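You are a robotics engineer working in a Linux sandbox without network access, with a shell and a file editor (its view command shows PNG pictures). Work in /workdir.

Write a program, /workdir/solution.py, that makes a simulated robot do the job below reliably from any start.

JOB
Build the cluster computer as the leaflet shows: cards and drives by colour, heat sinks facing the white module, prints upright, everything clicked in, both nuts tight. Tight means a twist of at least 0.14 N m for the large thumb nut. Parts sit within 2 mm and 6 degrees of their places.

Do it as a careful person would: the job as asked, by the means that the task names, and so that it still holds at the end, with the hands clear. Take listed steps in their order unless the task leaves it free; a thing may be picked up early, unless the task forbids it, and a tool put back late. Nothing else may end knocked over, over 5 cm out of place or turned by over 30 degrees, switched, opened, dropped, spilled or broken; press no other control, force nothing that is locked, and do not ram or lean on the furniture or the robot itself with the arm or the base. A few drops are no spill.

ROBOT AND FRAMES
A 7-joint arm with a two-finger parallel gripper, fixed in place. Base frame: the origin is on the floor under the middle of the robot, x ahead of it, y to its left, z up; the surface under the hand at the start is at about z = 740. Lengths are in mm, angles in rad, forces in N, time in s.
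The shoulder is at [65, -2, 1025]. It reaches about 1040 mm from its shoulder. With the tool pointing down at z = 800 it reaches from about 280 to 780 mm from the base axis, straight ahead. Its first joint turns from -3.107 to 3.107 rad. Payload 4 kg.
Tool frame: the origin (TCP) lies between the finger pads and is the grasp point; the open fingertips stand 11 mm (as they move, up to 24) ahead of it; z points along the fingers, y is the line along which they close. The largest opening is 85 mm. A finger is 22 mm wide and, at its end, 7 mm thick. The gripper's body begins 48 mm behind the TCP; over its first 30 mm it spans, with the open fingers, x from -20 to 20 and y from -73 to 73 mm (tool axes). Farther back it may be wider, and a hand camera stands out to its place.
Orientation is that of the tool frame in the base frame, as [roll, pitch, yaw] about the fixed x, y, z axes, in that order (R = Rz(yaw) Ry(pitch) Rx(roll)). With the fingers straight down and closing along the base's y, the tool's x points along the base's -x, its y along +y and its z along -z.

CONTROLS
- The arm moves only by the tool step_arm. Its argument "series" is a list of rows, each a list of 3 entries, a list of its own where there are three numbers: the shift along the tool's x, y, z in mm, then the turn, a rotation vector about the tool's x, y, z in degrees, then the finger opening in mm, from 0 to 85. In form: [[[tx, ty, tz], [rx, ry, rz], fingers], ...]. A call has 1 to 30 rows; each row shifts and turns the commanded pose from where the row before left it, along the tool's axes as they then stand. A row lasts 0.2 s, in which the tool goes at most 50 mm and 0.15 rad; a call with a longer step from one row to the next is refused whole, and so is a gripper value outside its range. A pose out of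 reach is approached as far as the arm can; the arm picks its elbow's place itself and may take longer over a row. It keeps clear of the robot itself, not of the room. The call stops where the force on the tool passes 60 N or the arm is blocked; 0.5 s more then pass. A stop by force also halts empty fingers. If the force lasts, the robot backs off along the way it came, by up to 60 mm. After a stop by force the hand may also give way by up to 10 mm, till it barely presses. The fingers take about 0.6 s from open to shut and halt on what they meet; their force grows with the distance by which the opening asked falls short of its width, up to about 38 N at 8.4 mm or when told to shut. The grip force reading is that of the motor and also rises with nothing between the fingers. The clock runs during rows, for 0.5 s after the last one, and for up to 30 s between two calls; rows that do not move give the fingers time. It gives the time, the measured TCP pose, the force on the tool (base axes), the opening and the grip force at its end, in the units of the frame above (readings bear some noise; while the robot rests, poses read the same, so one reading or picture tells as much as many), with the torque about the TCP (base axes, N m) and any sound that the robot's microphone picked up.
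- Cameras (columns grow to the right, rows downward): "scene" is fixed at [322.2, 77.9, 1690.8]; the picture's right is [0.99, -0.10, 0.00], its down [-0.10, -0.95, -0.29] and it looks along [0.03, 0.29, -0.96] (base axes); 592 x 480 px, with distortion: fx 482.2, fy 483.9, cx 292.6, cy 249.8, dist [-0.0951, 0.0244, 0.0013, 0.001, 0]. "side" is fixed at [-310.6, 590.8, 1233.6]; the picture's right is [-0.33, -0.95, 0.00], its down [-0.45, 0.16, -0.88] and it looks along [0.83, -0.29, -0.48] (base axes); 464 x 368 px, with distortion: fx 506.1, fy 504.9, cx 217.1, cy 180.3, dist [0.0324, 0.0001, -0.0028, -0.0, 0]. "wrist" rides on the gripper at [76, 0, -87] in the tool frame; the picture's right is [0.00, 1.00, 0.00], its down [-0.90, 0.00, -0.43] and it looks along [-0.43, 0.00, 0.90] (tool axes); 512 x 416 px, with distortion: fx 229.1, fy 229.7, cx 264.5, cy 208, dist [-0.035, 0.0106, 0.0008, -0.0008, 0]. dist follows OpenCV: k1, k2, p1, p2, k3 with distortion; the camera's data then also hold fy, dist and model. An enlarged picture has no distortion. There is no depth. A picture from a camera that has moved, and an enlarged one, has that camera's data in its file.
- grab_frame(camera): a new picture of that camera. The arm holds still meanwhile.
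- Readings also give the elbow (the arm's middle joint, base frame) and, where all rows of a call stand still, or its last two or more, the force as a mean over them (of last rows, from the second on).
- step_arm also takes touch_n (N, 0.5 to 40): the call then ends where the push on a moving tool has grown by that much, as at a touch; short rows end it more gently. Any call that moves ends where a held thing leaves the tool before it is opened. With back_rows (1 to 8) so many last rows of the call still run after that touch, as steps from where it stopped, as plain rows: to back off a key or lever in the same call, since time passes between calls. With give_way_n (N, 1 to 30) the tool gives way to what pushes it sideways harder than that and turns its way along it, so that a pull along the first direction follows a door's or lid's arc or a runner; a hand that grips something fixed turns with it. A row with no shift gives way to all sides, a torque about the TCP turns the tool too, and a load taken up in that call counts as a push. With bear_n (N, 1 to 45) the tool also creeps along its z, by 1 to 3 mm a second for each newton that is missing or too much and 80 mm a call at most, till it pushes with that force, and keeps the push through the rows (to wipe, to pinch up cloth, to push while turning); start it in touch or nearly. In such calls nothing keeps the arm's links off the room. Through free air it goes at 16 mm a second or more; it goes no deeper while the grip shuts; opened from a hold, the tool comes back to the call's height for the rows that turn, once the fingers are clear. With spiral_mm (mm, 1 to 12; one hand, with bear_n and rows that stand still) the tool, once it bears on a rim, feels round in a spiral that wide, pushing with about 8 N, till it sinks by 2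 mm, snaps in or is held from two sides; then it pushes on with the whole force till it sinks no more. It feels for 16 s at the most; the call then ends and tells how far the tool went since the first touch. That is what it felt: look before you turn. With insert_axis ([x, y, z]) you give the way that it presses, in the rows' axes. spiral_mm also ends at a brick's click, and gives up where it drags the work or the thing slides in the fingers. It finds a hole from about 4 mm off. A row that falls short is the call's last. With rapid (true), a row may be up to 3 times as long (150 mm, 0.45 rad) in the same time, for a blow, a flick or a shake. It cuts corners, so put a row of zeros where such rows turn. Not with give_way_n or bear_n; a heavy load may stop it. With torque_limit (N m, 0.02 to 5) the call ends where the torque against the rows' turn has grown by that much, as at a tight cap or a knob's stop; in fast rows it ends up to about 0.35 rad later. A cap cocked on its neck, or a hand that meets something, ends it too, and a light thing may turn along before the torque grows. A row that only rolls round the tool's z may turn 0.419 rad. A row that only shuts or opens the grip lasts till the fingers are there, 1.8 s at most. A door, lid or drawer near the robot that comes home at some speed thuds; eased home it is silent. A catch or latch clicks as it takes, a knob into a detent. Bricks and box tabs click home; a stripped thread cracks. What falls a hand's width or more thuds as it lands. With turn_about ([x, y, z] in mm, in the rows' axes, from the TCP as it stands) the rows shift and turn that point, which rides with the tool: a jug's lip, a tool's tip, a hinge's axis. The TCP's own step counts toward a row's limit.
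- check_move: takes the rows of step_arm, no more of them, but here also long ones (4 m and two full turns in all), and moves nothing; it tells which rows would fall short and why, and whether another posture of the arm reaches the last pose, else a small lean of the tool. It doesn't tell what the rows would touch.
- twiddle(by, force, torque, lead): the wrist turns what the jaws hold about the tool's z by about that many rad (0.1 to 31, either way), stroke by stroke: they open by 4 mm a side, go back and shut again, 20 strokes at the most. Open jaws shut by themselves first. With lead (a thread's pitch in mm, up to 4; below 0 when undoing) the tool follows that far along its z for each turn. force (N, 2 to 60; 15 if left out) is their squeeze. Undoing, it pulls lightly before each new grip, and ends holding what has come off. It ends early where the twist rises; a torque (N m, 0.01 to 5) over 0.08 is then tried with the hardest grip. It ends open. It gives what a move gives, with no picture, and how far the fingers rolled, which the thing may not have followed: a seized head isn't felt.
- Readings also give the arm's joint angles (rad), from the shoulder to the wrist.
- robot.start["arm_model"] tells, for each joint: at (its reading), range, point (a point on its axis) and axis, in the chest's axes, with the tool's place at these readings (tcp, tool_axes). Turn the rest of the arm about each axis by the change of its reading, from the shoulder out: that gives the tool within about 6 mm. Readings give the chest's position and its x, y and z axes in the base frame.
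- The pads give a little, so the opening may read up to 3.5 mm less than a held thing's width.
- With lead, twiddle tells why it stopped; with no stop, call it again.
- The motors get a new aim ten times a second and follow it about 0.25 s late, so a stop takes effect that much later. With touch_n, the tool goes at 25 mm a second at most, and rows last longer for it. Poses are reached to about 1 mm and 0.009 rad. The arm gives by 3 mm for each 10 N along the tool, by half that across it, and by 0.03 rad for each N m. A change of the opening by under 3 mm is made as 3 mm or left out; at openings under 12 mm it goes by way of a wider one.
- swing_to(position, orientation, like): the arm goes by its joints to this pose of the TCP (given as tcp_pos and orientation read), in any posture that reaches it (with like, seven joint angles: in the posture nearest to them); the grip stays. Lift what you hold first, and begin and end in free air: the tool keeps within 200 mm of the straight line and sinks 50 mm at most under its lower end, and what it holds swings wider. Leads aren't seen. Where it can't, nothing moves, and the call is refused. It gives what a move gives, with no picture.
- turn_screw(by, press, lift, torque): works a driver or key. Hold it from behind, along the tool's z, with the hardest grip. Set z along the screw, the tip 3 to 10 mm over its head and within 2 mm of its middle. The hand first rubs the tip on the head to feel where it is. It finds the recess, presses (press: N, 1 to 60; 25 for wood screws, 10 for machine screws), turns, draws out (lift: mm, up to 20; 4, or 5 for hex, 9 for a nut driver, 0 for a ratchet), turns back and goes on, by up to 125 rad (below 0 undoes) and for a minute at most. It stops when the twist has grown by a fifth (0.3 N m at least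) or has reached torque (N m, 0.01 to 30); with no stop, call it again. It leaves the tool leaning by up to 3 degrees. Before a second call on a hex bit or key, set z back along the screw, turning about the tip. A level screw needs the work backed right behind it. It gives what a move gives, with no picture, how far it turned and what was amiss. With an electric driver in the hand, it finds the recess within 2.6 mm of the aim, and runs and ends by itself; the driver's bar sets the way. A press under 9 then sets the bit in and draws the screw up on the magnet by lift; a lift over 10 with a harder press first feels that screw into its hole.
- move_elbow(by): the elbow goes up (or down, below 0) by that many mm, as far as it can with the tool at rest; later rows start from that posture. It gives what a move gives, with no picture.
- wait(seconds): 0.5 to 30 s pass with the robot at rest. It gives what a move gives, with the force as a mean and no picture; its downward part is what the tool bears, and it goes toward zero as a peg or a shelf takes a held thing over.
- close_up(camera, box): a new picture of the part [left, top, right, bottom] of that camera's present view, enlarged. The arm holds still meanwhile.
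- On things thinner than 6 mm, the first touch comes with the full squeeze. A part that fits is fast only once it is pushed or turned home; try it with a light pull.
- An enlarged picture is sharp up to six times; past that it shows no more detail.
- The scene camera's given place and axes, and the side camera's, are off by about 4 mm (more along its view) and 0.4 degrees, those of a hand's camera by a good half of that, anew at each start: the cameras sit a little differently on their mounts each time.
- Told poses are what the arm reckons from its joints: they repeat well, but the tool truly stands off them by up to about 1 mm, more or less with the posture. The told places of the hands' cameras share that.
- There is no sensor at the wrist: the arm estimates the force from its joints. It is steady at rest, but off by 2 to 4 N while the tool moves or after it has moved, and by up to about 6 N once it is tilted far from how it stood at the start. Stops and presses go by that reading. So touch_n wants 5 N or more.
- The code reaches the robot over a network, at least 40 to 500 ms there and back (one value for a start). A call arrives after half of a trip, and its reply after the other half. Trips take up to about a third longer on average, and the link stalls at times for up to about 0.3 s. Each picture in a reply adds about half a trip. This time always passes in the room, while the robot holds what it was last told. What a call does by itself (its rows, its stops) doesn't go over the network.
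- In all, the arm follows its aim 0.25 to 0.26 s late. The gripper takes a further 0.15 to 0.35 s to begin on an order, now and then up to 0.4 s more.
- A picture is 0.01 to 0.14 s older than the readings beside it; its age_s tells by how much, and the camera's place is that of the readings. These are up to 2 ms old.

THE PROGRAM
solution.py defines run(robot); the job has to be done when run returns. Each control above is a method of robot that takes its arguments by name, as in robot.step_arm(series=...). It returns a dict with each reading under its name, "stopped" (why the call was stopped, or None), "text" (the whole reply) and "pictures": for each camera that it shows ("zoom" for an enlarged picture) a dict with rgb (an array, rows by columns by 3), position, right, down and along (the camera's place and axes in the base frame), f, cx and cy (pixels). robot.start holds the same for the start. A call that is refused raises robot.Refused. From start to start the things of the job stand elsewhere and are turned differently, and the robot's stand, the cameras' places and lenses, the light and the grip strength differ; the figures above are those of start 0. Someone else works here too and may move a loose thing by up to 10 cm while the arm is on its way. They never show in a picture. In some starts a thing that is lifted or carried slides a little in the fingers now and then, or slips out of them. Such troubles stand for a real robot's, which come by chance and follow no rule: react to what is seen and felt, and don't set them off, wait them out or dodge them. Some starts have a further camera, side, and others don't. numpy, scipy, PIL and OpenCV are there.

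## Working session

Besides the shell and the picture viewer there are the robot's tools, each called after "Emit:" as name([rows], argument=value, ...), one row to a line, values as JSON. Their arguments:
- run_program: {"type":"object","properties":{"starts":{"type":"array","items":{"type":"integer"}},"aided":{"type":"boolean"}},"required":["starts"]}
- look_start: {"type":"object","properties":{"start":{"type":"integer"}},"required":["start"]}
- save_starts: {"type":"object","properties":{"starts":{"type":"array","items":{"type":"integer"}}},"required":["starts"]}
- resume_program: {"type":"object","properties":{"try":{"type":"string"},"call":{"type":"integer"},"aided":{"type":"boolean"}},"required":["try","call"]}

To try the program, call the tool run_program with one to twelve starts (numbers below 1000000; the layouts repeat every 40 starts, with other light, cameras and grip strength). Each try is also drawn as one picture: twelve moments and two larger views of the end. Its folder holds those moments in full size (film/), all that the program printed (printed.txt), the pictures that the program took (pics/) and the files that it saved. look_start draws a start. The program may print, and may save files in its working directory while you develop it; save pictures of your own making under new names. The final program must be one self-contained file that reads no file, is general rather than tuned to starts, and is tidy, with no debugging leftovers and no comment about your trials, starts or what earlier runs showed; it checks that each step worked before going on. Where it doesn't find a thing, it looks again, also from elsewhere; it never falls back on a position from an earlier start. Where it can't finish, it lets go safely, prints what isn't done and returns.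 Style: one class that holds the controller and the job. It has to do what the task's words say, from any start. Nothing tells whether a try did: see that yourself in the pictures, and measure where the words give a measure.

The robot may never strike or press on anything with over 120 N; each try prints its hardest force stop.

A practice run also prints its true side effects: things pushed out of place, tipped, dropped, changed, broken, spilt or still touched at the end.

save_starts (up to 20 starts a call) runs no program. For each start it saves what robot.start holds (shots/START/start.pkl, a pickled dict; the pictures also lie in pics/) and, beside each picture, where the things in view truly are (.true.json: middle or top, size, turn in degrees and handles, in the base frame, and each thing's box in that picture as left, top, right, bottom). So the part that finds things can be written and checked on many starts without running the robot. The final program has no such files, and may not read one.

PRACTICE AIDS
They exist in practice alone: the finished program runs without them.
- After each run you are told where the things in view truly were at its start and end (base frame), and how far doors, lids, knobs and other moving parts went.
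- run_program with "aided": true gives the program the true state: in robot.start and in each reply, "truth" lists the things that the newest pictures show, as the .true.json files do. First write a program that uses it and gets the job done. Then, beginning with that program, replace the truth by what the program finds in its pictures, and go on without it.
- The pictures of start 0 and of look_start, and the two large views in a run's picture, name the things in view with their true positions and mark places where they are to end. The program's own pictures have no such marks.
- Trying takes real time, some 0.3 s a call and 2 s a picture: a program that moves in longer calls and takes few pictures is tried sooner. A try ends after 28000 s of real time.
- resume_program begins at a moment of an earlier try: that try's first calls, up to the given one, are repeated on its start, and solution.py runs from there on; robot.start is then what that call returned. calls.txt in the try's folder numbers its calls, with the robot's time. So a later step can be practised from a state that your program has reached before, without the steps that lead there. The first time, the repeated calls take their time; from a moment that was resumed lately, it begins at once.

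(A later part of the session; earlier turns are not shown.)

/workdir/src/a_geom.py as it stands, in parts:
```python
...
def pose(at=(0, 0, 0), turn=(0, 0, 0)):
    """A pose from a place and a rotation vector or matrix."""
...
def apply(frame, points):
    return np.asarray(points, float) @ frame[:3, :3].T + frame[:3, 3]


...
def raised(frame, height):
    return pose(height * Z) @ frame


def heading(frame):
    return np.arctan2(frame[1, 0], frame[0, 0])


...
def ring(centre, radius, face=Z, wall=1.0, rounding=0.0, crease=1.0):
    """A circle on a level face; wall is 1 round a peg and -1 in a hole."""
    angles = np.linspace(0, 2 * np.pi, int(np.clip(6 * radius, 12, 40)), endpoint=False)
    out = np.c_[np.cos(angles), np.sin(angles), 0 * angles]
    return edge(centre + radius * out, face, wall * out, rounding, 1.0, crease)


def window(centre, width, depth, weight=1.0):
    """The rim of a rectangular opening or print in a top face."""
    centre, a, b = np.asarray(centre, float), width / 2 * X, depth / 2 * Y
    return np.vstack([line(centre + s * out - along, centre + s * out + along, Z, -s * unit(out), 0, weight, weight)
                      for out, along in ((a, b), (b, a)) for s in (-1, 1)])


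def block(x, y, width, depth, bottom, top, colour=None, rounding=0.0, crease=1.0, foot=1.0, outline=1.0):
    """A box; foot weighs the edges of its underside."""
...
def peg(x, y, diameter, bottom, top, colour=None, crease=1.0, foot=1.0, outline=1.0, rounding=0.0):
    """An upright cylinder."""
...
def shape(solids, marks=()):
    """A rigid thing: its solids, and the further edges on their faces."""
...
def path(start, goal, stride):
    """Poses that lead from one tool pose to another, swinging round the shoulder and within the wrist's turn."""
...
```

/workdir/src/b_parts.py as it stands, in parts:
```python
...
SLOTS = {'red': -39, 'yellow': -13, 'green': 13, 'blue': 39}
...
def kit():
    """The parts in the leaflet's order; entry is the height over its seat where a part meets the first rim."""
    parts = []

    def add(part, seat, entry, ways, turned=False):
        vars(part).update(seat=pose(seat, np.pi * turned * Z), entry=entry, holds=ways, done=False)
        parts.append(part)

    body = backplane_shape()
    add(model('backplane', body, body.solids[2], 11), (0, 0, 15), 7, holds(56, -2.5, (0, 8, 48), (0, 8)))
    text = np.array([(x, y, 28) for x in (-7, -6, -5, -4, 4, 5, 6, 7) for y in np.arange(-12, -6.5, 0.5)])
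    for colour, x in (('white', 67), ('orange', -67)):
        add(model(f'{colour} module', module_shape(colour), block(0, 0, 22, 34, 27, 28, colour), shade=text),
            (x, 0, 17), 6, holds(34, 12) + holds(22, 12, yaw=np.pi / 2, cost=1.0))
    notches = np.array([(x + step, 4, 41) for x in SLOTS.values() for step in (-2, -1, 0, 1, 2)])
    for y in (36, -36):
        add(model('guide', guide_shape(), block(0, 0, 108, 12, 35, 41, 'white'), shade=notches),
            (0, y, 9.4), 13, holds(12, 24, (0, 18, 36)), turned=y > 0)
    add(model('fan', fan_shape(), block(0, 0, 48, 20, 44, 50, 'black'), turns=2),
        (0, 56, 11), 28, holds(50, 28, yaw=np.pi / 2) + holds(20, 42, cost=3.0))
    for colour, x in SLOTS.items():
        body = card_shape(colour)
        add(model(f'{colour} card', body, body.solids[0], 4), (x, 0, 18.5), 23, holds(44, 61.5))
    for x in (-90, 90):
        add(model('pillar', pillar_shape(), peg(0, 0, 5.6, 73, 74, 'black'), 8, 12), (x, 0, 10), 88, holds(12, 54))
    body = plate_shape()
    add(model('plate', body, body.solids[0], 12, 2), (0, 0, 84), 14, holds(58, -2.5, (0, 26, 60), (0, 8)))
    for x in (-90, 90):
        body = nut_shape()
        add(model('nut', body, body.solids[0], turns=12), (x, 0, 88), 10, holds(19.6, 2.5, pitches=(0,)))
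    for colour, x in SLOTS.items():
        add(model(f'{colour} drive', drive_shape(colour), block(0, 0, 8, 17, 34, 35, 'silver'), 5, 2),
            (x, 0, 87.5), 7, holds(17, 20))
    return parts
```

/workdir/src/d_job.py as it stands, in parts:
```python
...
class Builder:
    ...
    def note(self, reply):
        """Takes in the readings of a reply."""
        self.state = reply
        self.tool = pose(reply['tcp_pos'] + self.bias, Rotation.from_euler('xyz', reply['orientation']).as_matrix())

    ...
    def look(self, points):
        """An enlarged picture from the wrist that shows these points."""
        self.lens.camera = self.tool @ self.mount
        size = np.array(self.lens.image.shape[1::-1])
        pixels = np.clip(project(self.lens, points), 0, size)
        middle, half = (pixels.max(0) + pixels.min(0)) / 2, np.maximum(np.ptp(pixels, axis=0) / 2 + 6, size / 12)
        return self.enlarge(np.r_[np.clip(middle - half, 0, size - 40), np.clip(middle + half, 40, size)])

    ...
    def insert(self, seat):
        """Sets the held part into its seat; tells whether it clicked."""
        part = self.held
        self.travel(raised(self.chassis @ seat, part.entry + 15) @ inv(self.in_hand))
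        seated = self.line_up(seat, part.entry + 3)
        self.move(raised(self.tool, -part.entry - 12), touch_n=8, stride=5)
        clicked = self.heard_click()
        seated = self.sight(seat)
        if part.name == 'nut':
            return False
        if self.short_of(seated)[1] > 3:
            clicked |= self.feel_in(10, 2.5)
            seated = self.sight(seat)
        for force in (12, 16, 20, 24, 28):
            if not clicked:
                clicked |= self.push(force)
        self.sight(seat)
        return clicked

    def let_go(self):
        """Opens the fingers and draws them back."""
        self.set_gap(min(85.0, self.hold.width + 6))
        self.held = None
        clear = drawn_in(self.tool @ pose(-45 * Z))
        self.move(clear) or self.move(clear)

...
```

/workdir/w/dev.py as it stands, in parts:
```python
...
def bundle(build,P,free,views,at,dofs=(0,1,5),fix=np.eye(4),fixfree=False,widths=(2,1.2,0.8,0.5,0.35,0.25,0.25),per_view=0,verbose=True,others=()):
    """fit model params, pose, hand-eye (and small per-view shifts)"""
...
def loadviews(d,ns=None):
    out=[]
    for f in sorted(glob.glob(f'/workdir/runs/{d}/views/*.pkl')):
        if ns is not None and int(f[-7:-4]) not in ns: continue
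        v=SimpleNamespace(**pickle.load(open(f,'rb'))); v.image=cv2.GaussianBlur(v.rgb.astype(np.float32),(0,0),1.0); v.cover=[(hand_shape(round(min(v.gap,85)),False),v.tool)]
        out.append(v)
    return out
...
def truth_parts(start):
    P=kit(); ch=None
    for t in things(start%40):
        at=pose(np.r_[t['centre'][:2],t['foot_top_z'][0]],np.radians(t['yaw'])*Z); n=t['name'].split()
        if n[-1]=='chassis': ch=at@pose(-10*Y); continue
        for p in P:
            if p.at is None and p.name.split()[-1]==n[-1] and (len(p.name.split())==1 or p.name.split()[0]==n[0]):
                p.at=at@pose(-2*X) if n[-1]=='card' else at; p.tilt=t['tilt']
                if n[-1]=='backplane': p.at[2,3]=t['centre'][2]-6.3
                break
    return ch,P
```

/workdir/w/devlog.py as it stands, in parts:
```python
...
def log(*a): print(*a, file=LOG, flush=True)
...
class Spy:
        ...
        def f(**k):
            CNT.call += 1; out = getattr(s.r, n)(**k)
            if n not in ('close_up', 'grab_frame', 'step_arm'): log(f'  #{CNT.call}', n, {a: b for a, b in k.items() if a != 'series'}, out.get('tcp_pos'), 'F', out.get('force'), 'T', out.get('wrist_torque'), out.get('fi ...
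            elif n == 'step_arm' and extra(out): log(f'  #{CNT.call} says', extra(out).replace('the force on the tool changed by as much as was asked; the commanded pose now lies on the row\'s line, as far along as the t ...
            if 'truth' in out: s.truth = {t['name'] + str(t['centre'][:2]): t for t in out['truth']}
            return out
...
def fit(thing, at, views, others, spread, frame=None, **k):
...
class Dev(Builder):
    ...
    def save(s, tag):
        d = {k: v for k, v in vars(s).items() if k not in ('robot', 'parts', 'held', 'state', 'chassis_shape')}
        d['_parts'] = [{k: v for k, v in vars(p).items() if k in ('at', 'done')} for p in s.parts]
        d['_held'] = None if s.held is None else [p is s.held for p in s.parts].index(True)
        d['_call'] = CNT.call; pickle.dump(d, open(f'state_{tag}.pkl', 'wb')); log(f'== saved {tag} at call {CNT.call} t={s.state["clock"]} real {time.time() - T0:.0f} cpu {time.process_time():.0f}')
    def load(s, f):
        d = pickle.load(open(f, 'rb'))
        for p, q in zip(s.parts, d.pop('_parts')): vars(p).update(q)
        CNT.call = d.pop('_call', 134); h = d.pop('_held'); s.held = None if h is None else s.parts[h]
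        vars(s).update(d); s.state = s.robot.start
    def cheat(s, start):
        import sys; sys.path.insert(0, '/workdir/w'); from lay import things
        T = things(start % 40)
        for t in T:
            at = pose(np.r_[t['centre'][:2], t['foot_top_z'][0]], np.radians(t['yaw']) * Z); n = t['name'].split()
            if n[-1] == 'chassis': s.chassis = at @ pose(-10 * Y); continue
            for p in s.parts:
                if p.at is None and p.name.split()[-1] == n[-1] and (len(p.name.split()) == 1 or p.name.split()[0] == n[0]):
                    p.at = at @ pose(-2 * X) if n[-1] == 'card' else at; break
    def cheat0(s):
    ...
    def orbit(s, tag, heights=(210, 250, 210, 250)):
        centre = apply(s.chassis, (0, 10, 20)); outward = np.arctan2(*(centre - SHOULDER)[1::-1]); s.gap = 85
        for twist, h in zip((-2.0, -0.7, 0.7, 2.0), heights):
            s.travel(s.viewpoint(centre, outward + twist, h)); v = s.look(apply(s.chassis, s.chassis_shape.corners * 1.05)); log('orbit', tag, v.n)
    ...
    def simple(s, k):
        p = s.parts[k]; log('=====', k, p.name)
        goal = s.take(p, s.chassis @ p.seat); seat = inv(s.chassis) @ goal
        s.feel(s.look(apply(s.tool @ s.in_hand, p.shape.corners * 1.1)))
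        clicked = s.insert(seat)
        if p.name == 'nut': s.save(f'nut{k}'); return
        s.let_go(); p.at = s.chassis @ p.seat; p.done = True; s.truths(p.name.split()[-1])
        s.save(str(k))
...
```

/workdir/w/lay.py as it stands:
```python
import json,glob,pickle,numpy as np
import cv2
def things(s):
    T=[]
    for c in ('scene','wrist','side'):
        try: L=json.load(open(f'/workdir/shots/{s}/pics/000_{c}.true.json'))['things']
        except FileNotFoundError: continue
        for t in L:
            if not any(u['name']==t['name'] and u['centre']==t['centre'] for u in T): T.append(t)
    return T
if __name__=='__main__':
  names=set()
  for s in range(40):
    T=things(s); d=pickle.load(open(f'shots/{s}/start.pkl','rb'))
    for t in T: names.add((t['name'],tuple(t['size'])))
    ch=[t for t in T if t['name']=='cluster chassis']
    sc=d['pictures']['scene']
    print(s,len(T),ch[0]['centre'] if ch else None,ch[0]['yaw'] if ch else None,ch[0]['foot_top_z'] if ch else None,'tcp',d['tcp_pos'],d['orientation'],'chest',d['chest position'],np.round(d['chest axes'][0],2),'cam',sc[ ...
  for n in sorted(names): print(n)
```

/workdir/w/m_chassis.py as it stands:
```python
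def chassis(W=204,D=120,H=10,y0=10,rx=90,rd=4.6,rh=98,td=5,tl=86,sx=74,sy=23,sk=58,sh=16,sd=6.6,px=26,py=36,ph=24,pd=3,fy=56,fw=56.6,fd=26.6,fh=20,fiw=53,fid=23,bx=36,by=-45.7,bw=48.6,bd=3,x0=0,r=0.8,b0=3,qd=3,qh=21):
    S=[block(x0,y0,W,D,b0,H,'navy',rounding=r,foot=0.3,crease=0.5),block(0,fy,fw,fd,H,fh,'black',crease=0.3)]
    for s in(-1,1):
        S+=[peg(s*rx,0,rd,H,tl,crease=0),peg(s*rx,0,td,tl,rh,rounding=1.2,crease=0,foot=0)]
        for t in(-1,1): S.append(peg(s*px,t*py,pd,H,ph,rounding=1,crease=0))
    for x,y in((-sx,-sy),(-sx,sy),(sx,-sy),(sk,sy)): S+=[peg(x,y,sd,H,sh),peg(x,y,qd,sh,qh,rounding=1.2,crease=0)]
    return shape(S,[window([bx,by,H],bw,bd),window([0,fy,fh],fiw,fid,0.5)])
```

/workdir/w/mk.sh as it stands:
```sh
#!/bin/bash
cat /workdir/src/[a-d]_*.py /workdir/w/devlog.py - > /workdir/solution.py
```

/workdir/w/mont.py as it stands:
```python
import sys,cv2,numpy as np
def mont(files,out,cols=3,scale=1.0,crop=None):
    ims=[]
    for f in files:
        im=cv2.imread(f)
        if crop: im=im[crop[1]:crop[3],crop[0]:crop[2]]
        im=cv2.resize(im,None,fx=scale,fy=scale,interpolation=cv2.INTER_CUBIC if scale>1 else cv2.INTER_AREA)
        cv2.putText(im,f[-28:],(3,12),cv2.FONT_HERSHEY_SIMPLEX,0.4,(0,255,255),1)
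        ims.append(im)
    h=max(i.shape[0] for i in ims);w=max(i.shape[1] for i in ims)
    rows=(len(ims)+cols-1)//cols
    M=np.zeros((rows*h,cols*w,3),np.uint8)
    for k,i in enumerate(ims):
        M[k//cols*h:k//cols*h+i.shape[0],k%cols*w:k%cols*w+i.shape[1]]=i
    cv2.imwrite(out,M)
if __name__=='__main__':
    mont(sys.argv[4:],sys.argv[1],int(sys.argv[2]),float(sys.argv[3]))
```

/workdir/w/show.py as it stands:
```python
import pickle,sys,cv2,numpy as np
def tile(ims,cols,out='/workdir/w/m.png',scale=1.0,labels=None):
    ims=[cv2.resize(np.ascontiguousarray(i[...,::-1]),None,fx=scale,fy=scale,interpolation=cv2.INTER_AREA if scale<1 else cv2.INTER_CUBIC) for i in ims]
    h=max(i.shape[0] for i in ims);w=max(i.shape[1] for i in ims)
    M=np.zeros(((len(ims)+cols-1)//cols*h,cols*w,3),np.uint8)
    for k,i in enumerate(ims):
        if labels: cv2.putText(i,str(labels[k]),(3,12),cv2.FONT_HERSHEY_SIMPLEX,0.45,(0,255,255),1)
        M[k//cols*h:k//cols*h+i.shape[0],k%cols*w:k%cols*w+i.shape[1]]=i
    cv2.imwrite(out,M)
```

View /workdir/runs/015_start40/film.png

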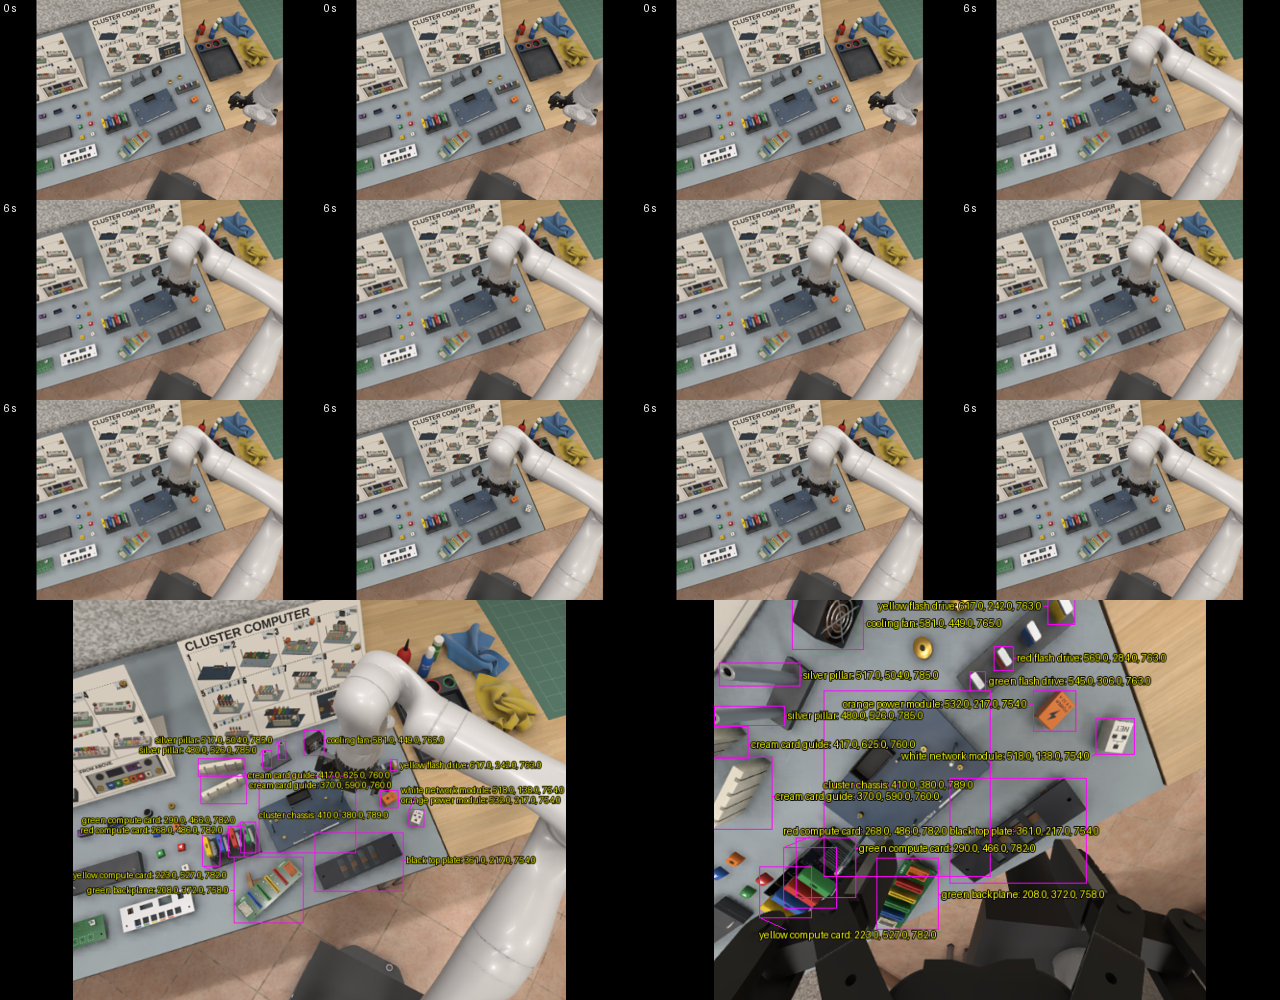

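```bash
cd /workdir; python3 - <<'E'
import pickle,numpy as np
np.set_printoptions(suppress=True,precision=2,linewidth=200)
for s in list(range(0,40,1))+[40,80,120]:
    d=pickle.load(open(f'shots/{s}/start.pkl','rb'))
    print(s,np.round(d['tcp_pos']).astype(int),np.round(d['orientation'][2],1),np.array(d['joint angles']),np.round(d['elbow']).astype(int))
print(d['arm_model'])
E
python3 w/mont.py w/m.png 3 0.9 $(for s in 0 80 120; do n=$(awk '/===== 6/{p=1} p&&/touch_n.: 8, .stride/{q=1} q&&/pic/{print $2; exit}' runs/015_start$s/log.txt | tr -d pic); printf "runs/015_start$s/ov/%03d.jpg " $n; done) $(for s in 0 80 120; do n=$(awk '/===== 7/{p=1} p&&/touch_n.: 8, .stride/{q=1} q&&/pic/{print $2; exit}' runs/015_start$s/log.txt | tr -d pic); printf "runs/015_start$s/ov/%03d.jpg " $n; done)
```

```text
0 [ 188  420 1025] -3.1 [ 1.27  0.33 -0.    1.52  0.    1.29  1.87] [ 106  129 1423]
1 [ 522  152 1089] 3.1 [-0.09  0.52 -0.75  1.17  0.34  1.58  2.56] [ 262  -26 1393]
2 [  31  376 1112] -3.1 [ 1.63  0.15 -0.02  1.48  0.    1.51  1.49] [  62   63 1441]
3 [ 248  387 1034] 3.1 [ 1.12  0.31  0.    1.53 -0.    1.31  2.03] [ 120  112 1426]
4 [ 100  363 1118] -3.1 [ 1.44  0.12 -0.02  1.5   0.    1.52  1.68] [  72   50 1442]
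5 [ 235  395 1062] -3.1 [ 1.14  0.3  -0.02  1.45  0.01  1.39  1.99] [ 117  109 1427]
6 [-125  442 1027] 3.1 [ 1.64  0.48 -0.53  1.36  0.24  1.36  0.97] [  54  191 1400]
7 [ 396  234 1118] -3.1 [ 0.42  0.24 -0.24  1.36  0.06  1.55  2.48] [ 152   35 1434]
8 [ 527   41 1030] 3.1 [-0.55  0.66 -1.18  1.38  0.6   1.49  2.54] [ 270 -140 1362]
9 [  71  436 1013] 3.1 [ 1.52  0.34 -0.03  1.56  0.01  1.25  1.59] [  72  138 1422]
10 [  19  376 1100] 3.1 [ 1.66  0.16 -0.02  1.51  0.    1.47  1.46] [  60   66 1440]
11 [ -94  451 1036] -3.1 [ 1.63  0.45 -0.43  1.36  0.18  1.38  1.09] [  56  180 1405]
12 [ -54  456 1043] 3.1 [ 1.62  0.41 -0.3   1.36  0.12  1.38  1.22] [  58  168 1410]
13 [ 130  353 1089] 3.1 [1.37 0.12 0.   1.6  0.   1.43 1.77] [  75   47 1443]
14 [ 146  410 1032] -3.1 [ 1.32  0.28 -0.06  1.57  0.02  1.29  1.76] [  95  113 1429]
15 [ 446  113 1116] 3.1 [-0.51  0.45 -1.28  1.37  0.43  1.62  2.43] [ 212  -96 1406]
16 [ 501  144 1033] -3.1 [-0.21  0.52 -0.86  1.4   0.39  1.4   2.49] [ 259  -50 1392]
17 [ 263  377 1014] -3.1 [1.07 0.32 0.   1.58 0.   1.24 2.07] [ 127  113 1425]
18 [ 317  325 1037] -3.1 [ 0.91  0.27  0.02  1.57 -0.01  1.3   2.25] [ 132   85 1431]
19 [ 421  185 1114] -3.1 [ 0.07  0.26 -0.55  1.38  0.13  1.54  2.55] [ 166    1 1432]
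20 [ 289  357 1090] 3.1 [ 0.99  0.27 -0.01  1.4   0.    1.47  2.14] [ 126   91 1430]
21 [ 460  290 1058] -3.1 [ 0.55  0.45 -0.12  1.24  0.05  1.45  2.48] [ 218   91 1404]
22 [ 394  238 1122] 3.1 [ 0.47  0.24 -0.2   1.35  0.04  1.56  2.48] [ 150   39 1434]
23 [ 327  324 1090] -3.1 [ 0.82  0.26 -0.08  1.42  0.02  1.47  2.24] [ 137   75 1432]
24 [ 433  154 1106] 3.1 [-0.03  0.26 -0.57  1.41  0.14  1.51  2.61] [ 165  -10 1432]
25 [  42  430 1032] 3.1 [ 1.61  0.31  0.    1.53 -0.    1.3   1.53] [  60  128 1426]
26 [ -20  376 1123] -3.1 [ 1.59  0.18 -0.24  1.42  0.04  1.55  1.32] [  64   73 1439]
27 [ -27  463 1021] 3.1 [ 1.64  0.42 -0.18  1.42  0.07  1.32  1.32] [  54  169 1410]
28 [ 228  365 1064] 3.1 [ 1.11  0.22 -0.03  1.54  0.01  1.37  2.  ] [ 106   81 1435]
29 [ 467   70 1096] -3.1 [-0.63  0.58 -1.42  1.39  0.57  1.64  2.42] [ 235 -141 1381]
30 [ 451  304 1072] 3.1 [ 0.56  0.45 -0.16  1.19  0.07  1.5   2.43] [ 218   93 1404]
31 [ 336  282 1040] -3.1 [ 0.8   0.22  0.01  1.63 -0.    1.29  2.35] [ 128   62 1435]
32 [ 464  274 1013] -3.1 [ 0.43  0.47 -0.27  1.37  0.12  1.32  2.44] [ 235   73 1401]
33 [ 421  185 1051] 3.1 [ 0.01  0.3  -0.62  1.55  0.18  1.35  2.49] [ 180   -6 1428]
34 [ 451  304 1041] -3.1 [ 0.55  0.46 -0.17  1.28  0.08  1.41  2.42] [ 222   94 1402]
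35 [ 430  160 1104] 3.1 [-0.    0.26 -0.55  1.41  0.13  1.51  2.6 ] [ 164   -7 1432]
36 [ 321  329 1065] 3.1 [ 0.9   0.27  0.01  1.49 -0.    1.39  2.24] [ 133   84 1431]
37 [ 402  148 1088] 3.1 [-0.33  0.25 -0.95  1.54  0.21  1.45  2.52] [ 152  -40 1434]
38 [ -53  372 1066] 3.1 [ 1.39  0.24 -0.6   1.56  0.14  1.38  1.13] [  84   96 1434]
39 [ 332  287 1108] 3.1 [ 0.81  0.19  0.01  1.44 -0.    1.5   2.33] [ 120   55 1438]
40 [ 459   38 1020] 3.1 [ 2.29 -0.72  1.54  1.69  0.72  1.5   2.32] [ 249 -196 1346]
80 [ 118  357 1106] -3.1 [ 1.4   0.12 -0.01  1.54  0.    1.49  1.73] [  74   47 1443]
120 [ 405  106 1110] 3.1 [-0.69  0.38 -1.41  1.51  0.38  1.57  2.43] [ 170 -104 1417]
{'at': [-0.68801, 0.38327, -1.4104, 1.50604, 0.37856, 1.56905, 2.43124], 'range': [[-3.05433, 3.05433], [-2.19911, 2.19911], [-3.05433, 3.05433], [0.03491, 2.53073], [-3.05433, 3.05433], [-2.04204, 2.04204], [-3.05433, 3.05433]], 'point': [[60.0, 0.0, -128.4], [56.6, -4.2, 0.0], [113.3, -59.0, 195.1], [170.2, -104.5, 392.6], [324.4, 35.9, 395.0], [404.6, 105.0, 395.1], [404.8, 105.3, 227.6]], 'axis': [[0.0, 0.0, 1.0], [0.635, 0.7725, 0.0], [-0.2888, 0.2374, -0.9275], [-0.6059, 0.7048, 0.3691], [-0.7584, -0.6518, -0.0004], [-0.6518, 0.7584, -0.0004], [-0.0019, -0.001, 1.0]], 'slides': [False, False, False, False, False, False, False], 'tcp': [405.1, 105.5, 85.6], 'tool_axes': [[-1.0, 0.0005, -0.0019], [0.0005, 1.0, 0.001], [0.0019, 0.001, -1.0]]}
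```

View /workdir/w/m.png

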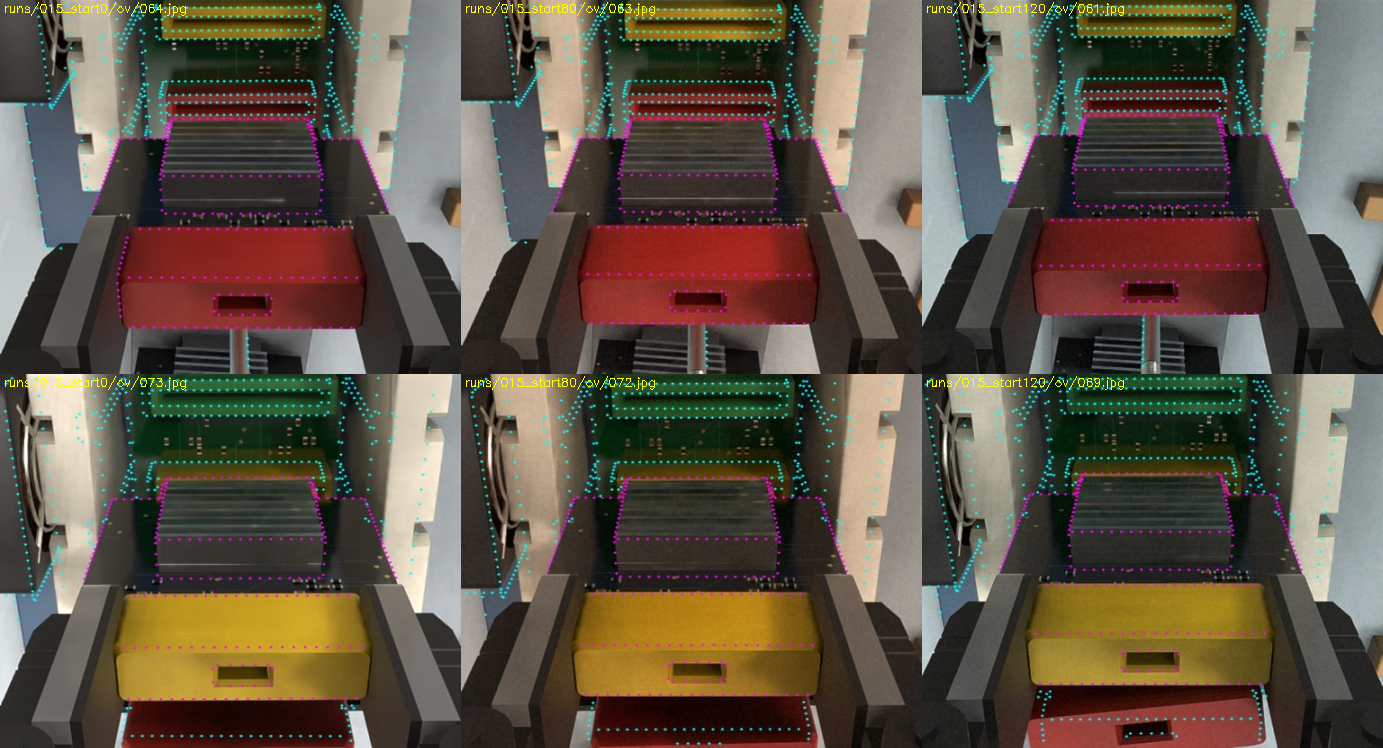

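```bash
cd /workdir; sed -i "s/p.at = at @ pose(-2 \* X) if n\[-1\] == 'card' else at; break/p.at = at @ pose(-2 * X) if n[-1] == 'card' else at @ pose(turn=np.pi * Z * (n[-1] == 'guide')); break/" w/devlog.py
sed -i "s/p.at=at@pose(-2\*X) if n\[-1\]=='card' else at; p.tilt/p.at=at@pose(-2*X) if n[-1]=='card' else at@pose(turn=np.pi*Z*(n[-1]=='guide')); p.tilt/" w/dev.py
sed -i "s/for force in (12, 16, 20, 24, 28):/for force in (10, 13, 16, 19):/; s/if self.short_of(seated)\[1\] > 3:/if self.short_of(seated)[1] > 6.5:/" src/d_job.py
sed -i "s/(x, 0, 87.5), 7/(x, 0, 90), 7/; s/(x, 0, 88), 10/(x, 0, 87), 11/; s/(0, 0, 84), 14/(0, 0, 83.3), 15/; s/(x, 0, 10), 88/(x, 0, 9.2), 89/; s/(x, 0, 18.5), 23/(x, 0, 20.5), 21/; s/(0, 56, 11), 28/(0, 56, 9), 30/; s/(x, 0, 17), 6/(x, 0, 17.7), 6/; s/(0, 0, 15), 7/(0, 0, 15.5), 7/" src/b_parts.py
w/mk.sh <<'E'
def run(robot):
    b = Dev(robot, '015_start0/state_nut13')
    def tw(**k):
        r = b.robot.twiddle(**k); b.note(r); log(r['text']); b.gap = r['finger_gap']
        v = b.look(apply(b.chassis @ p.seat, p.shape.corners * 2)); f = fit(p.shape, raised(b.chassis @ p.seat, 2), [v], (), (1, 1, 3, 1e-3, 1e-3, 1e-4)); log('NUT', apply(inv(b.chassis), f.at[:3, 3]))
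    try:
        p = b.parts[13]
        tw(by=6.3, lead=0.8, torque=0.2)
        tw(by=31, lead=0.8, torque=0.2)
        tw(by=31, lead=0.8, torque=0.2)
        b.let_go(); p.at = b.chassis @ p.seat; p.done = True
        b.simple(14); p = b.parts[14]
        tw(by=31, lead=1.25, torque=0.25, force=25)
        tw(by=31, lead=1.25, torque=0.25, force=25)
        b.let_go(); p.at = b.chassis @ p.seat; p.done = True; b.save('14')
        for k in range(15, 19): b.simple(k)
        b.orbit('end', (260, 290, 260, 290))
    except Exception: log(traceback.format_exc())
E
```

```text
(no output)
```

Emit:
resume_program(try="runs/015_start0", call=353, aided=true)

```text
start 0: the program ran to its end; ended at 672 s after 9 calls; force stops 0; side effects: none; picture: runs/017_start0/film.png
truly, at the start (base frame, mm): cluster chassis middle [410.0, 380.0, 789.0], turned -37.0 degrees; cream card guide middle [370.0, 590.0, 760.0], turned -34.0 degrees; cream card guide middle [417.0, 625.0, 760.0], turned -53.0 degrees; cooling fan middle [581.0, 449.0, 765.0], turned 153.0 degrees; silver pillar middle [480.0, 526.0, 785.0], turned -31.0 degrees; silver pillar middle [517.0, 504.0, 785.0], turned -31.0 degrees; black top plate middle [361.0, 217.0, 754.0], turned -39.0 degrees; green backplane middle [208.0, 372.0, 758.0], turned 160.0 degrees; orange power module middle [532.0, 217.0, 754.0], turned 60.0 degrees; white network module middle [518.0, 138.0, 754.0], turned 94.0 degrees; red compute card middle [268.0, 486.0, 782.0], turned -42.0 degrees; red flash drive middle [569.0, 284.0, 763.0], turned -42.0 degrees; yellow compute card middle [223.0, 527.0, 782.0], turned -42.0 degrees; yellow flash drive middle [617.0, 242.0, 763.0], turned -42.0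 degrees; green compute card middle [290.0, 466.0, 782.0], turned -42.0 degrees; green flash drive middle [545.0, 306.0, 763.0], turned -42.0 degrees
truly, at the end (base frame, mm): cluster chassis middle [410.0, 379.0, 789.0], turned -37.0 degrees; cream card guide middle [426.0, 401.0, 771.0], turned 142.0 degrees; cream card guide middle [380.0, 340.0, 772.0], turned -37.0 degrees; cooling fan middle [438.0, 415.0, 774.0], turned 142.0 degrees; silver pillar middle [332.0, 426.0, 786.0], turned -34.0 degrees; silver pillar middle [475.0, 317.0, 786.0], turned -38.0 degrees; black top plate middle [404.0, 371.0, 825.0], turned -37.0 degrees; green backplane middle [404.0, 371.0, 761.0], turned -37.0 degrees; orange power module middle [350.0, 411.0, 772.0], turned -38.0 degrees; white network module middle [457.0, 330.0, 771.0], turned -38.0 degrees; red compute card middle [374.0, 393.0, 798.0], turned -37.0 degrees; red flash drive middle [569.0, 284.0, 763.0], turned -42.0 degrees; yellow compute card middle [394.0, 377.0, 798.0], turned -38.0 degrees; yellow flash drive middle [617.0, 242.0, 763.0], turned -42.0 degrees; green compute card middle [415.0, 361.0, 799.0], turned -38.0 degrees; green flash drive middle [545.0, 306.0, 763.0], turned -42.0 degrees
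```

```bash
cd /workdir; cut -c1-420 runs/017_start0/log.txt | grep -v "^joint\|^elbow\|^chest"; python3 w/mont.py w/m.png 3 0.8 runs/017_start0/ov/*.jpg
```

```text
  #354 twiddle {'by': 6.3, 'lead': 0.8, 'torque': 0.2} [333.1, 426.0, 857.4] F [0.8, 0.3, -0.6] T [-0.12, 0.31, 0.02] 30.4 t=535.4  fingers rolled: 6.301 | strokes: 3
clock: 535.4
tcp_pos: [333.1, 426.0, 857.4]
orientation: [-3.138, 0.063, -0.146]
force: [0.8, 0.3, -0.6]
mean force: [0.61, 0.22, -0.63]
wrist_torque: [-0.12, 0.31, 0.02]
finger_gap: 30.4
grasp_force: 0.0
fingers rolled: 6.301
strokes: 3
    fit[tw] pic1 step [-0.06 -0.71  3.78  0.    0.    0.  ] sup 0.71 n 65 at [332.8 426.4 832.8 -37.4   0. ]
NUT [-90.06  -0.71  92.78]
  #356 twiddle {'by': 31, 'lead': 0.8, 'torque': 0.2} [333.2, 425.6, 856.1] F [0.2, 1.3, -0.5] T [-0.19, 0.08, -0.05] 29.6 t=596.0  fingers rolled: 15.01 | strokes: 6
clock: 596.0
tcp_pos: [333.2, 425.6, 856.1]
orientation: [3.107, -0.043, -2.599]
force: [0.2, 1.3, -0.5]
mean force: [0.42, 1.32, -0.47]
wrist_torque: [-0.19, 0.08, -0.05]
finger_gap: 29.6
grasp_force: 0.1
fingers rolled: 15.01
strokes: 6
    fit[tw] pic2 step [-0.67  0.22  0.21  0.   -0.    0.  ] sup 0.76 n 69 at [332.8 427.5 829.3 -37.4   0. ]
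NUT [-90.67   0.22  89.21]
  #358 twiddle {'by': 31, 'lead': 0.8, 'torque': 0.2} [333.5, 425.6, 856.1] F [0.2, -0.3, -1.1] T [-0.06, 0.08, 0.0] 28.9 t=666.8  fingers rolled: 15.708 | strokes: 6
clock: 666.8
tcp_pos: [333.5, 425.6, 856.1]
orientation: [3.101, -0.039, -2.604]
force: [0.2, -0.3, -1.1]
mean force: [0.03, -0.27, -1.09]
wrist_torque: [-0.06, 0.08, 0.0]
finger_gap: 28.9
grasp_force: 0.1
fingers rolled: 15.708
strokes: 6
    fit[tw] pic3 step [-0.66 -0.11 -1.59  0.   -0.    0.  ] sup 0.77 n 69 at [332.6 427.3 827.5 -37.4   0. ]
NUT [-90.66  -0.11  87.41]
  #360 move [ 333.5  426.6  856.3 -149.2    3.2] miss [-0.02 -0.19 -0.19 -0.02  0.01  0.03] {'pause': 1} F [0.1, -0.3, -1.0] gap 25.6 t=668.2 
  #361 move [ 336.1  425.7  901.4 -149.2    3.2] miss [ 0.58  0.07  0.15  0.   -0.11 -0.  ]  F [-1.5, 0.3, -0.4] gap 25.6 t=669.0 
===== 14 nut
    plan (19.6, array([ 0.  ,  0.  , 26.55]), 0.0, array([  0.54, 648.2 , 766.55,   0.  ,  -0.  ,   2.07]), array([  0.65, 523.49, 853.6 ,   0.  ,  -0.  ,   1.84])) 0.6s
  #362 says out of reach, approached as far as the arm can: row 5 (row 5: joint 6, 7 at its end (1 is at the shoulder); short by 23.0 mm and 0.087 rad)
  #362 move [614.5 335.7 821.5 150.    0. ] miss [175.   -18.35 -65.36  -0.06   1.85 -35.07]  F [-1.0, 0.0, -0.1] gap 85.2 t=672.4 STOP
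Traceback (most recent call last):
  File "solution.py", line 1201, in run
    b.simple(14); p = b.parts[14]
    ~~~~~~~~^^^^
  File "solution.py", line 1179, in simple
    goal = s.take(p, s.chassis @ p.seat); seat = inv(s.chassis) @ goal
  File "solution.py", line 970, in take
    self.travel(drawn_in(part.at @ hold.tool @ pose(-55 * Z)))
    ~~~~~~~~~~~^^^^^^^^^^^^^^^^^^^^^^^^^^^^^^^^^^^^^^^^^^^^^^^
  File "solution.py", line 821, in travel
    raise Trouble('the arm was held up on its way')
<run_path>.Trouble: the arm was held up on its way
```

```bash
cd /workdir; grep "^joint\|^elbow" runs/017_start0/log.txt; grep "#35[0-2]" runs/015_start0/log.txt | cut -c1-150; python3 w/mont.py w/m.png 3 0.8 runs/015_start0/ov/12[0-9].jpg runs/017_start0/ov/*.jpg; ls runs/015_start0/ov | tail -3
```

```text
joint angles: [1.103, 0.674, 0.229, 1.548, -0.241, 0.974, -0.927]
elbow: [183.9, 233.0, 1353.1]
joint angles: [1.421, 0.775, 0.782, 1.564, -0.637, 1.105, -3.06]
elbow: [112.1, 293.1, 1322.0]
joint angles: [1.426, 0.773, 0.789, 1.573, -0.648, 1.098, -3.056]
elbow: [109.9, 292.8, 1323.1]
  #350 move [332.8 426.8 867.8 172.5   3.5] miss [-0.29  0.05 -0.28 -0.21 -0.21 -0.16] {'stride': 15} F [0.5, 0.6, -1.7] gap 20.0 t=511.2 
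  #352 says stopped in row 4: touch
  #352 move [332.8 426.8 846.2 172.7   3.4] miss [  0.26  -0.18 -12.16   0.    -0.09   0.02] {'touch_n': 8, 'stride': 5} F [-0.5, 0.1, 0.7] gap 20.0 t
125.jpg
126.jpg
127.jpg
```

View /workdir/w/m.png

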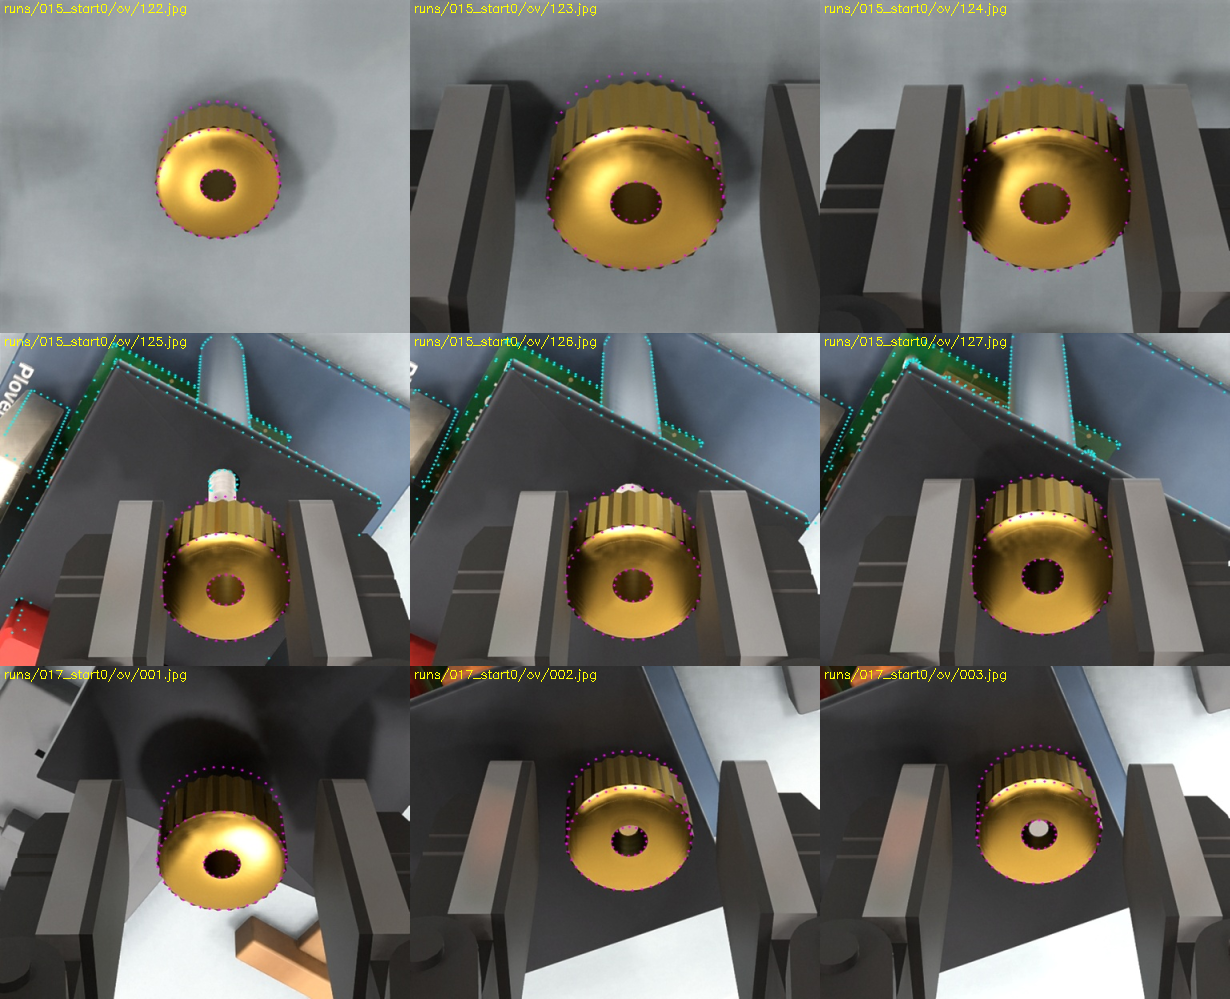

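```bash
cd /workdir; cat > w/ba.py <<'E'
exec(open('/workdir/w/dev.py').read())
import re,collections
def instances(runs):
    out=collections.defaultdict(list)
    for d in runs:
        for sec in open(f'/workdir/runs/{d}/log.txt').read().split('===== ')[1:]:
            k,name=sec.split('\n')[0].split(' ',1); m=re.findall(r'fit\[measure\] pic(\d+).*at \[([^\]]*)\]',sec)[-2:]
            if len(m)==2:
                V=loadviews(d,[int(a) for a,b in m]); nxt=loadviews(d,[V[-1].n+1])[0]
                out[name.split()[-1]].append((name,V,nxt.parts[int(k)][1]))
    return out
def module(w,d,top,low,r): return shape([block(0,0,w,d,low,top,'white',rounding=r,crease=0.6)])
def nut(d,top,r,hole): return shape([peg(0,0,d,0,top,'gold',rounding=r)],[ring(np.array([0,0,top]),hole,Z,-1)])
def pillar(d,top,hole,hz): return shape([peg(0,0,d,8,top,'grey',foot=0)],[ring(np.array([0,0,hz]),hole,Z,-1)])
def fan(w,d,top,r):
    body=block(0,0,w,d,0,top,'black',crease=0.1,foot=0.6); a=(body.edges[:,4]==0)&(body.edges[:,7]==0); body.edges[a,9],body.edges[a,11],body.rounding=r,0.0,r; return shape([body])
def guide(w,d,top): return shape([block(0,0,w,d,0,top,'white',crease=0.7,foot=0.5)])
def plate(w,d,t,ww,wd,hx): return shape([block(0,0,w,d,0,t,'black',crease=0.2)],[window((x,0,t),ww,wd) for x in SLOTS.values()]+[ring(np.array([x,0,t]),2.75,Z,-1) for x in (-hx,hx)])
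B=dict(module=(module,dict(w=22,d=34,top=28,low=6,r=0.8)),nut=(nut,dict(d=19.6,top=11,r=0.8,hole=2.7)),pillar=(pillar,dict(d=12,top=74,hole=2.8,hz=72.8)),fan=(fan,dict(w=50,d=20,top=50,r=4)),guide=(guide,dict(w=108,d=12,top=41)),plate=(plate,dict(w=202,d=58,t=4,ww=15,wd=47,hx=90)))
I=instances(['015_start0','015_start80','015_start120'])
for kind in sys.argv[1:]:
    build,P=B[kind]; R=[]
    for name,V,at in I[kind]:
        stand={'pillar':8,'plate':12}.get(kind,0); at=pose(np.r_[at[:2,3],V[0].chassis[2,3]+stand],heading(at)*Z)
        for v in V: v.told=v.camera
        Q,at2,_,_=bundle(build,P,list(P),V,at,dofs=(0,1,5) if kind not in('nut','pillar') else (0,1),widths=(1,0.7,0.5,0.35,0.25,0.25),verbose=False); R.append(list(Q.values()))
    print(kind,list(P),'\n',np.mean(R,0),np.std(R,0), 'table',V[0].chassis[2,3])
E
python3 w/ba.py module nut pillar fan guide plate; grep "fit\[feel\]\|=====" runs/015_start0/log.txt | head -30 | cut -c1-150
```

```text
module ['w', 'd', 'top', 'low', 'r'] 
 [21.93 33.84 28.99  6.69  1.  ] [0.51 0.24 0.39 0.53 0.73] table 739.9269689318992
nut ['d', 'top', 'r', 'hole'] 
 [20.03 10.86  0.76  2.87] [0.31 0.65 0.28 0.02] table 739.9269689318992
pillar ['d', 'top', 'hole', 'hz'] 
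 [11.73 74.8   2.93 72.86] [0.13 1.13 0.09 0.5 ] table 739.9269689318992
fan ['w', 'd', 'top', 'r'] 
 [49.96 18.94 50.56  2.61] [0.02 0.67 0.74 0.89] table 739.9269689318992
guide ['w', 'd', 'top'] 
 [107.76  11.83  41.56] [0.46 0.06 0.49] table 739.9269689318992
plate ['w', 'd', 't', 'ww', 'wd', 'hx'] 
 [201.54  57.7    4.83  14.93  46.18  89.81] [0.2  0.04 0.15 0.03 0.17 0.17] table 739.9269689318992
===== 0 backplane
    fit[feel] pic7 step [ 0.01  0.31  0.05 -0.11 -0.15 -0.04] sup 0.65 n 437 at [206.9 372.6 778.3 159.8   0.2]
    fit[feel] pic8 step [ 0.09 -0.13 -0.06 -0.23  0.02  0.  ] sup 0.65 n 433 at [404.2 373.  777.2 -37.5   0.3]
    fit[feel] pic9 step [-0.01  0.   -0.03  0.07 -0.05 -0.01] sup 0.66 n 440 at [404.3 372.3 765.  -37.5   0.2]
    fit[feel] pic10 step [-0.   -0.01 -0.01  0.04  0.01  0.02] sup 0.66 n 443 at [404.4 373.3 764.8 -37.5   0.2]
    fit[feel] pic11 step [-0.   -0.02  0.    0.02 -0.07 -0.05] sup 0.65 n 433 at [404.2 373.2 757.2 -37.4   0.1]
    fit[feel] pic12 step [ 0.02  0.01 -0.08 -0.03 -0.04  0.03] sup 0.64 n 432 at [404.4 373.1 755.5 -37.2   0.2]
===== 1 white module
    fit[feel] pic15 step [-0.15  0.17 -0.05  0.    1.16 -0.02] sup 0.77 n 46 at [518.5 138.3 755.5  93.6   1.2]
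    fit[feel] pic16 step [-0.02  0.03  0.01  0.    0.38 -0.01] sup 0.73 n 44 at [457.7 333.3 777.7 -36.9   0.4]
    fit[feel] pic17 step [ 0.03  0.03  0.05 -0.    0.18  0.01] sup 0.71 n 43 at [458.2 331.3 766.4 -37.9   0.2]
    fit[feel] pic18 step [-0.03  0.03 -0.02  0.    0.19 -0.01] sup 0.71 n 43 at [457.3 332.6 766.3 -37.2   0.5]
    fit[feel] pic19 step [-0.01 -0.    0.02  0.01  0.05 -0.01] sup 0.74 n 45 at [457.9 332.7 762.7 -37.2   0.5]
    fit[feel] pic20 step [ 0.1   0.   -0.03 -0.01  0.01  0.01] sup 0.69 n 42 at [456.7 330.9 760.9 -38.    1.5]
    fit[feel] pic21 step [-0.12  0.   -0.05  0.   -0.13 -0.01] sup 0.67 n 41 at [456.9 331.2 757.7 -38.    1.3]
===== 2 orange module
    fit[feel] pic24 step [-0.12  0.14 -0.1   0.01  1.52 -0.02] sup 0.78 n 46 at [532.2 217.3 755.3  60.    1.5]
    fit[feel] pic25 step [ 0.03  0.05 -0.09  0.02  0.3  -0.03] sup 0.79 n 47 at [350.6 412.7 777.8 -37.6   0.4]
    fit[feel] pic26 step [-0.    0.15  0.02  0.06  0.11 -0.08] sup 0.79 n 62 at [350.1 413.  766.3 -37.5   0.5]
    fit[feel] pic27 step [ 0.03  0.03 -0.05  0.05  0.18 -0.06] sup 0.81 n 63 at [351.  413.4 762.5 -37.4   0.7]
    fit[feel] pic28 step [ 0.02  0.    0.07  0.04 -0.15 -0.05] sup 0.80 n 63 at [350.4 412.8 761.6 -37.8   1.9]
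    fit[feel] pic29 step [-0.06 -0.01 -0.08  0.04  0.04 -0.07] sup 0.78 n 61 at [350.1 412.6 758.2 -37.7   1.9]
===== 3 guide
    fit[feel] pic36 step [ 0.18  0.09 -0.19  0.1   0.02  0.1 ] sup 0.66 n 88 at [370.  590.7 755.9 -34.4   0.1]
    fit[feel] pic37 step [ 0.07  0.02 -0.11  0.04 -0.03 -0.03] sup 0.65 n 86 at [425.  401.1 777.3 142.4   0.1]
    fit[feel] pic38 step [ 0.03  0.03  0.04  0.02 -0.05 -0.01] sup 0.66 n 88 at [424.6 400.2 765.1 142.4   0.1]
    fit[feel] pic39 step [-0.04  0.01 -0.04 -0.01 -0.05  0.  ] sup 0.67 n 89 at [425.6 401.  749.7 142.5   0.2]
    fit[feel] pic40 step [ 0.06 -0.03  0.1  -0.14 -0.18  0.03] sup 0.66 n 87 at [425.6 401.2 749.3 142.4   0.4]
===== 4 guide
    fit[feel] pic43 step [ 0.06  0.06 -0.48  0.06 -0.1   0.09] sup 0.66 n 88 at [416.5 625.8 755.5 -53.1   0.1]
```

```bash
cd /workdir; python3 - <<'E'
import sys; sys.path.insert(0,'w')
from lay import things
import collections,numpy as np
S=collections.defaultdict(list)
for s in range(40):
    for t in things(s):
        if t['tilt']==0: S[t['name']].append(t['size']+[t['centre'][2]]+t['foot_top_z'])
for k,v in S.items(): print(k,np.mean(v,0).round(2))
E
cat > w/ba2.py <<'E'
src=open('/workdir/w/ba.py').read(); exec(src[:src.index('for kind in sys.argv')])
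def go(kind,fixed,**init):
    build,P=B[kind]; P={**P,**init}; R=[]; free=[k for k in P if k not in fixed]
    for name,V,at in I[kind]:
        stand={'pillar':8,'plate':12}.get(kind,0); at=pose(np.r_[at[:2,3],V[0].chassis[2,3]+stand],heading(at)*Z)
        for v in V: v.told=v.camera
        Q,at2,_,_=bundle(build,P,free,V,at,dofs=(0,1,5) if kind not in('nut','pillar') else (0,1),widths=(1,0.7,0.5,0.35,0.25,0.25),verbose=False); R.append(list(Q.values()))
    print(kind,list(P),'\n',np.median(R,0),np.std(R,0))
go('module',['top','r'],r=1.0); go('module',['w','d'])
go('nut',['d'],d=20); go('nut',['top'],top=10)
go('fan',['top'],r=3); go('guide',['w','d'])
E
python3 w/ba2.py; python3 w/mont.py w/m.png 3 0.9 runs/015_start0/ov/01[345].jpg runs/015_start0/ov/02[234].jpg
```

```text
cluster chassis [204. 120.  98. 789. 740. 838.]
cream card guide [108.  12.  41. 760. 740. 781.]
cooling fan [ 50.  20.  50. 765. 740. 790.]
silver pillar [ 12.  12.  74. 785. 748. 822.]
black top plate [202.  58.   4. 754. 752. 756.]
green backplane [160.  56.  13. 758. 752. 765.]
orange power module [ 22.  34.  28. 754. 740. 768.]
white network module [ 22.  34.  28. 754. 740. 768.]
red compute card [ 16.  64.  76. 782. 744. 820.]
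red flash drive [  8.  17.  35. 763. 745. 780.]
yellow compute card [ 16.  64.  76. 782. 744. 820.]
yellow flash drive [  8.  17.  35. 763. 745. 780.]
green compute card [ 16.  64.  76. 782. 744. 820.]
green flash drive [  8.  17.  35. 763. 745. 780.]
module ['w', 'd', 'top', 'low', 'r'] 
 [22.34 34.14 28.    6.    1.  ] [0.07 0.21 0.   0.   0.  ]
module ['w', 'd', 'top', 'low', 'r'] 
 [22.   34.   29.03  6.23  1.18] [0.   0.   0.33 0.49 0.52]
nut ['d', 'top', 'r', 'hole'] 
 [20.   10.77  0.77  2.87] [0.   0.7  0.25 0.01]
nut ['d', 'top', 'r', 'hole'] 
 [20.03 10.    0.33  2.86] [0.7  0.   1.29 0.04]
fan ['w', 'd', 'top', 'r'] 
 [49.96 19.43 50.    2.  ] [0.01 0.09 0.   0.08]
guide ['w', 'd', 'top'] 
 [108.    12.    41.24] [0.   0.   0.12]
```

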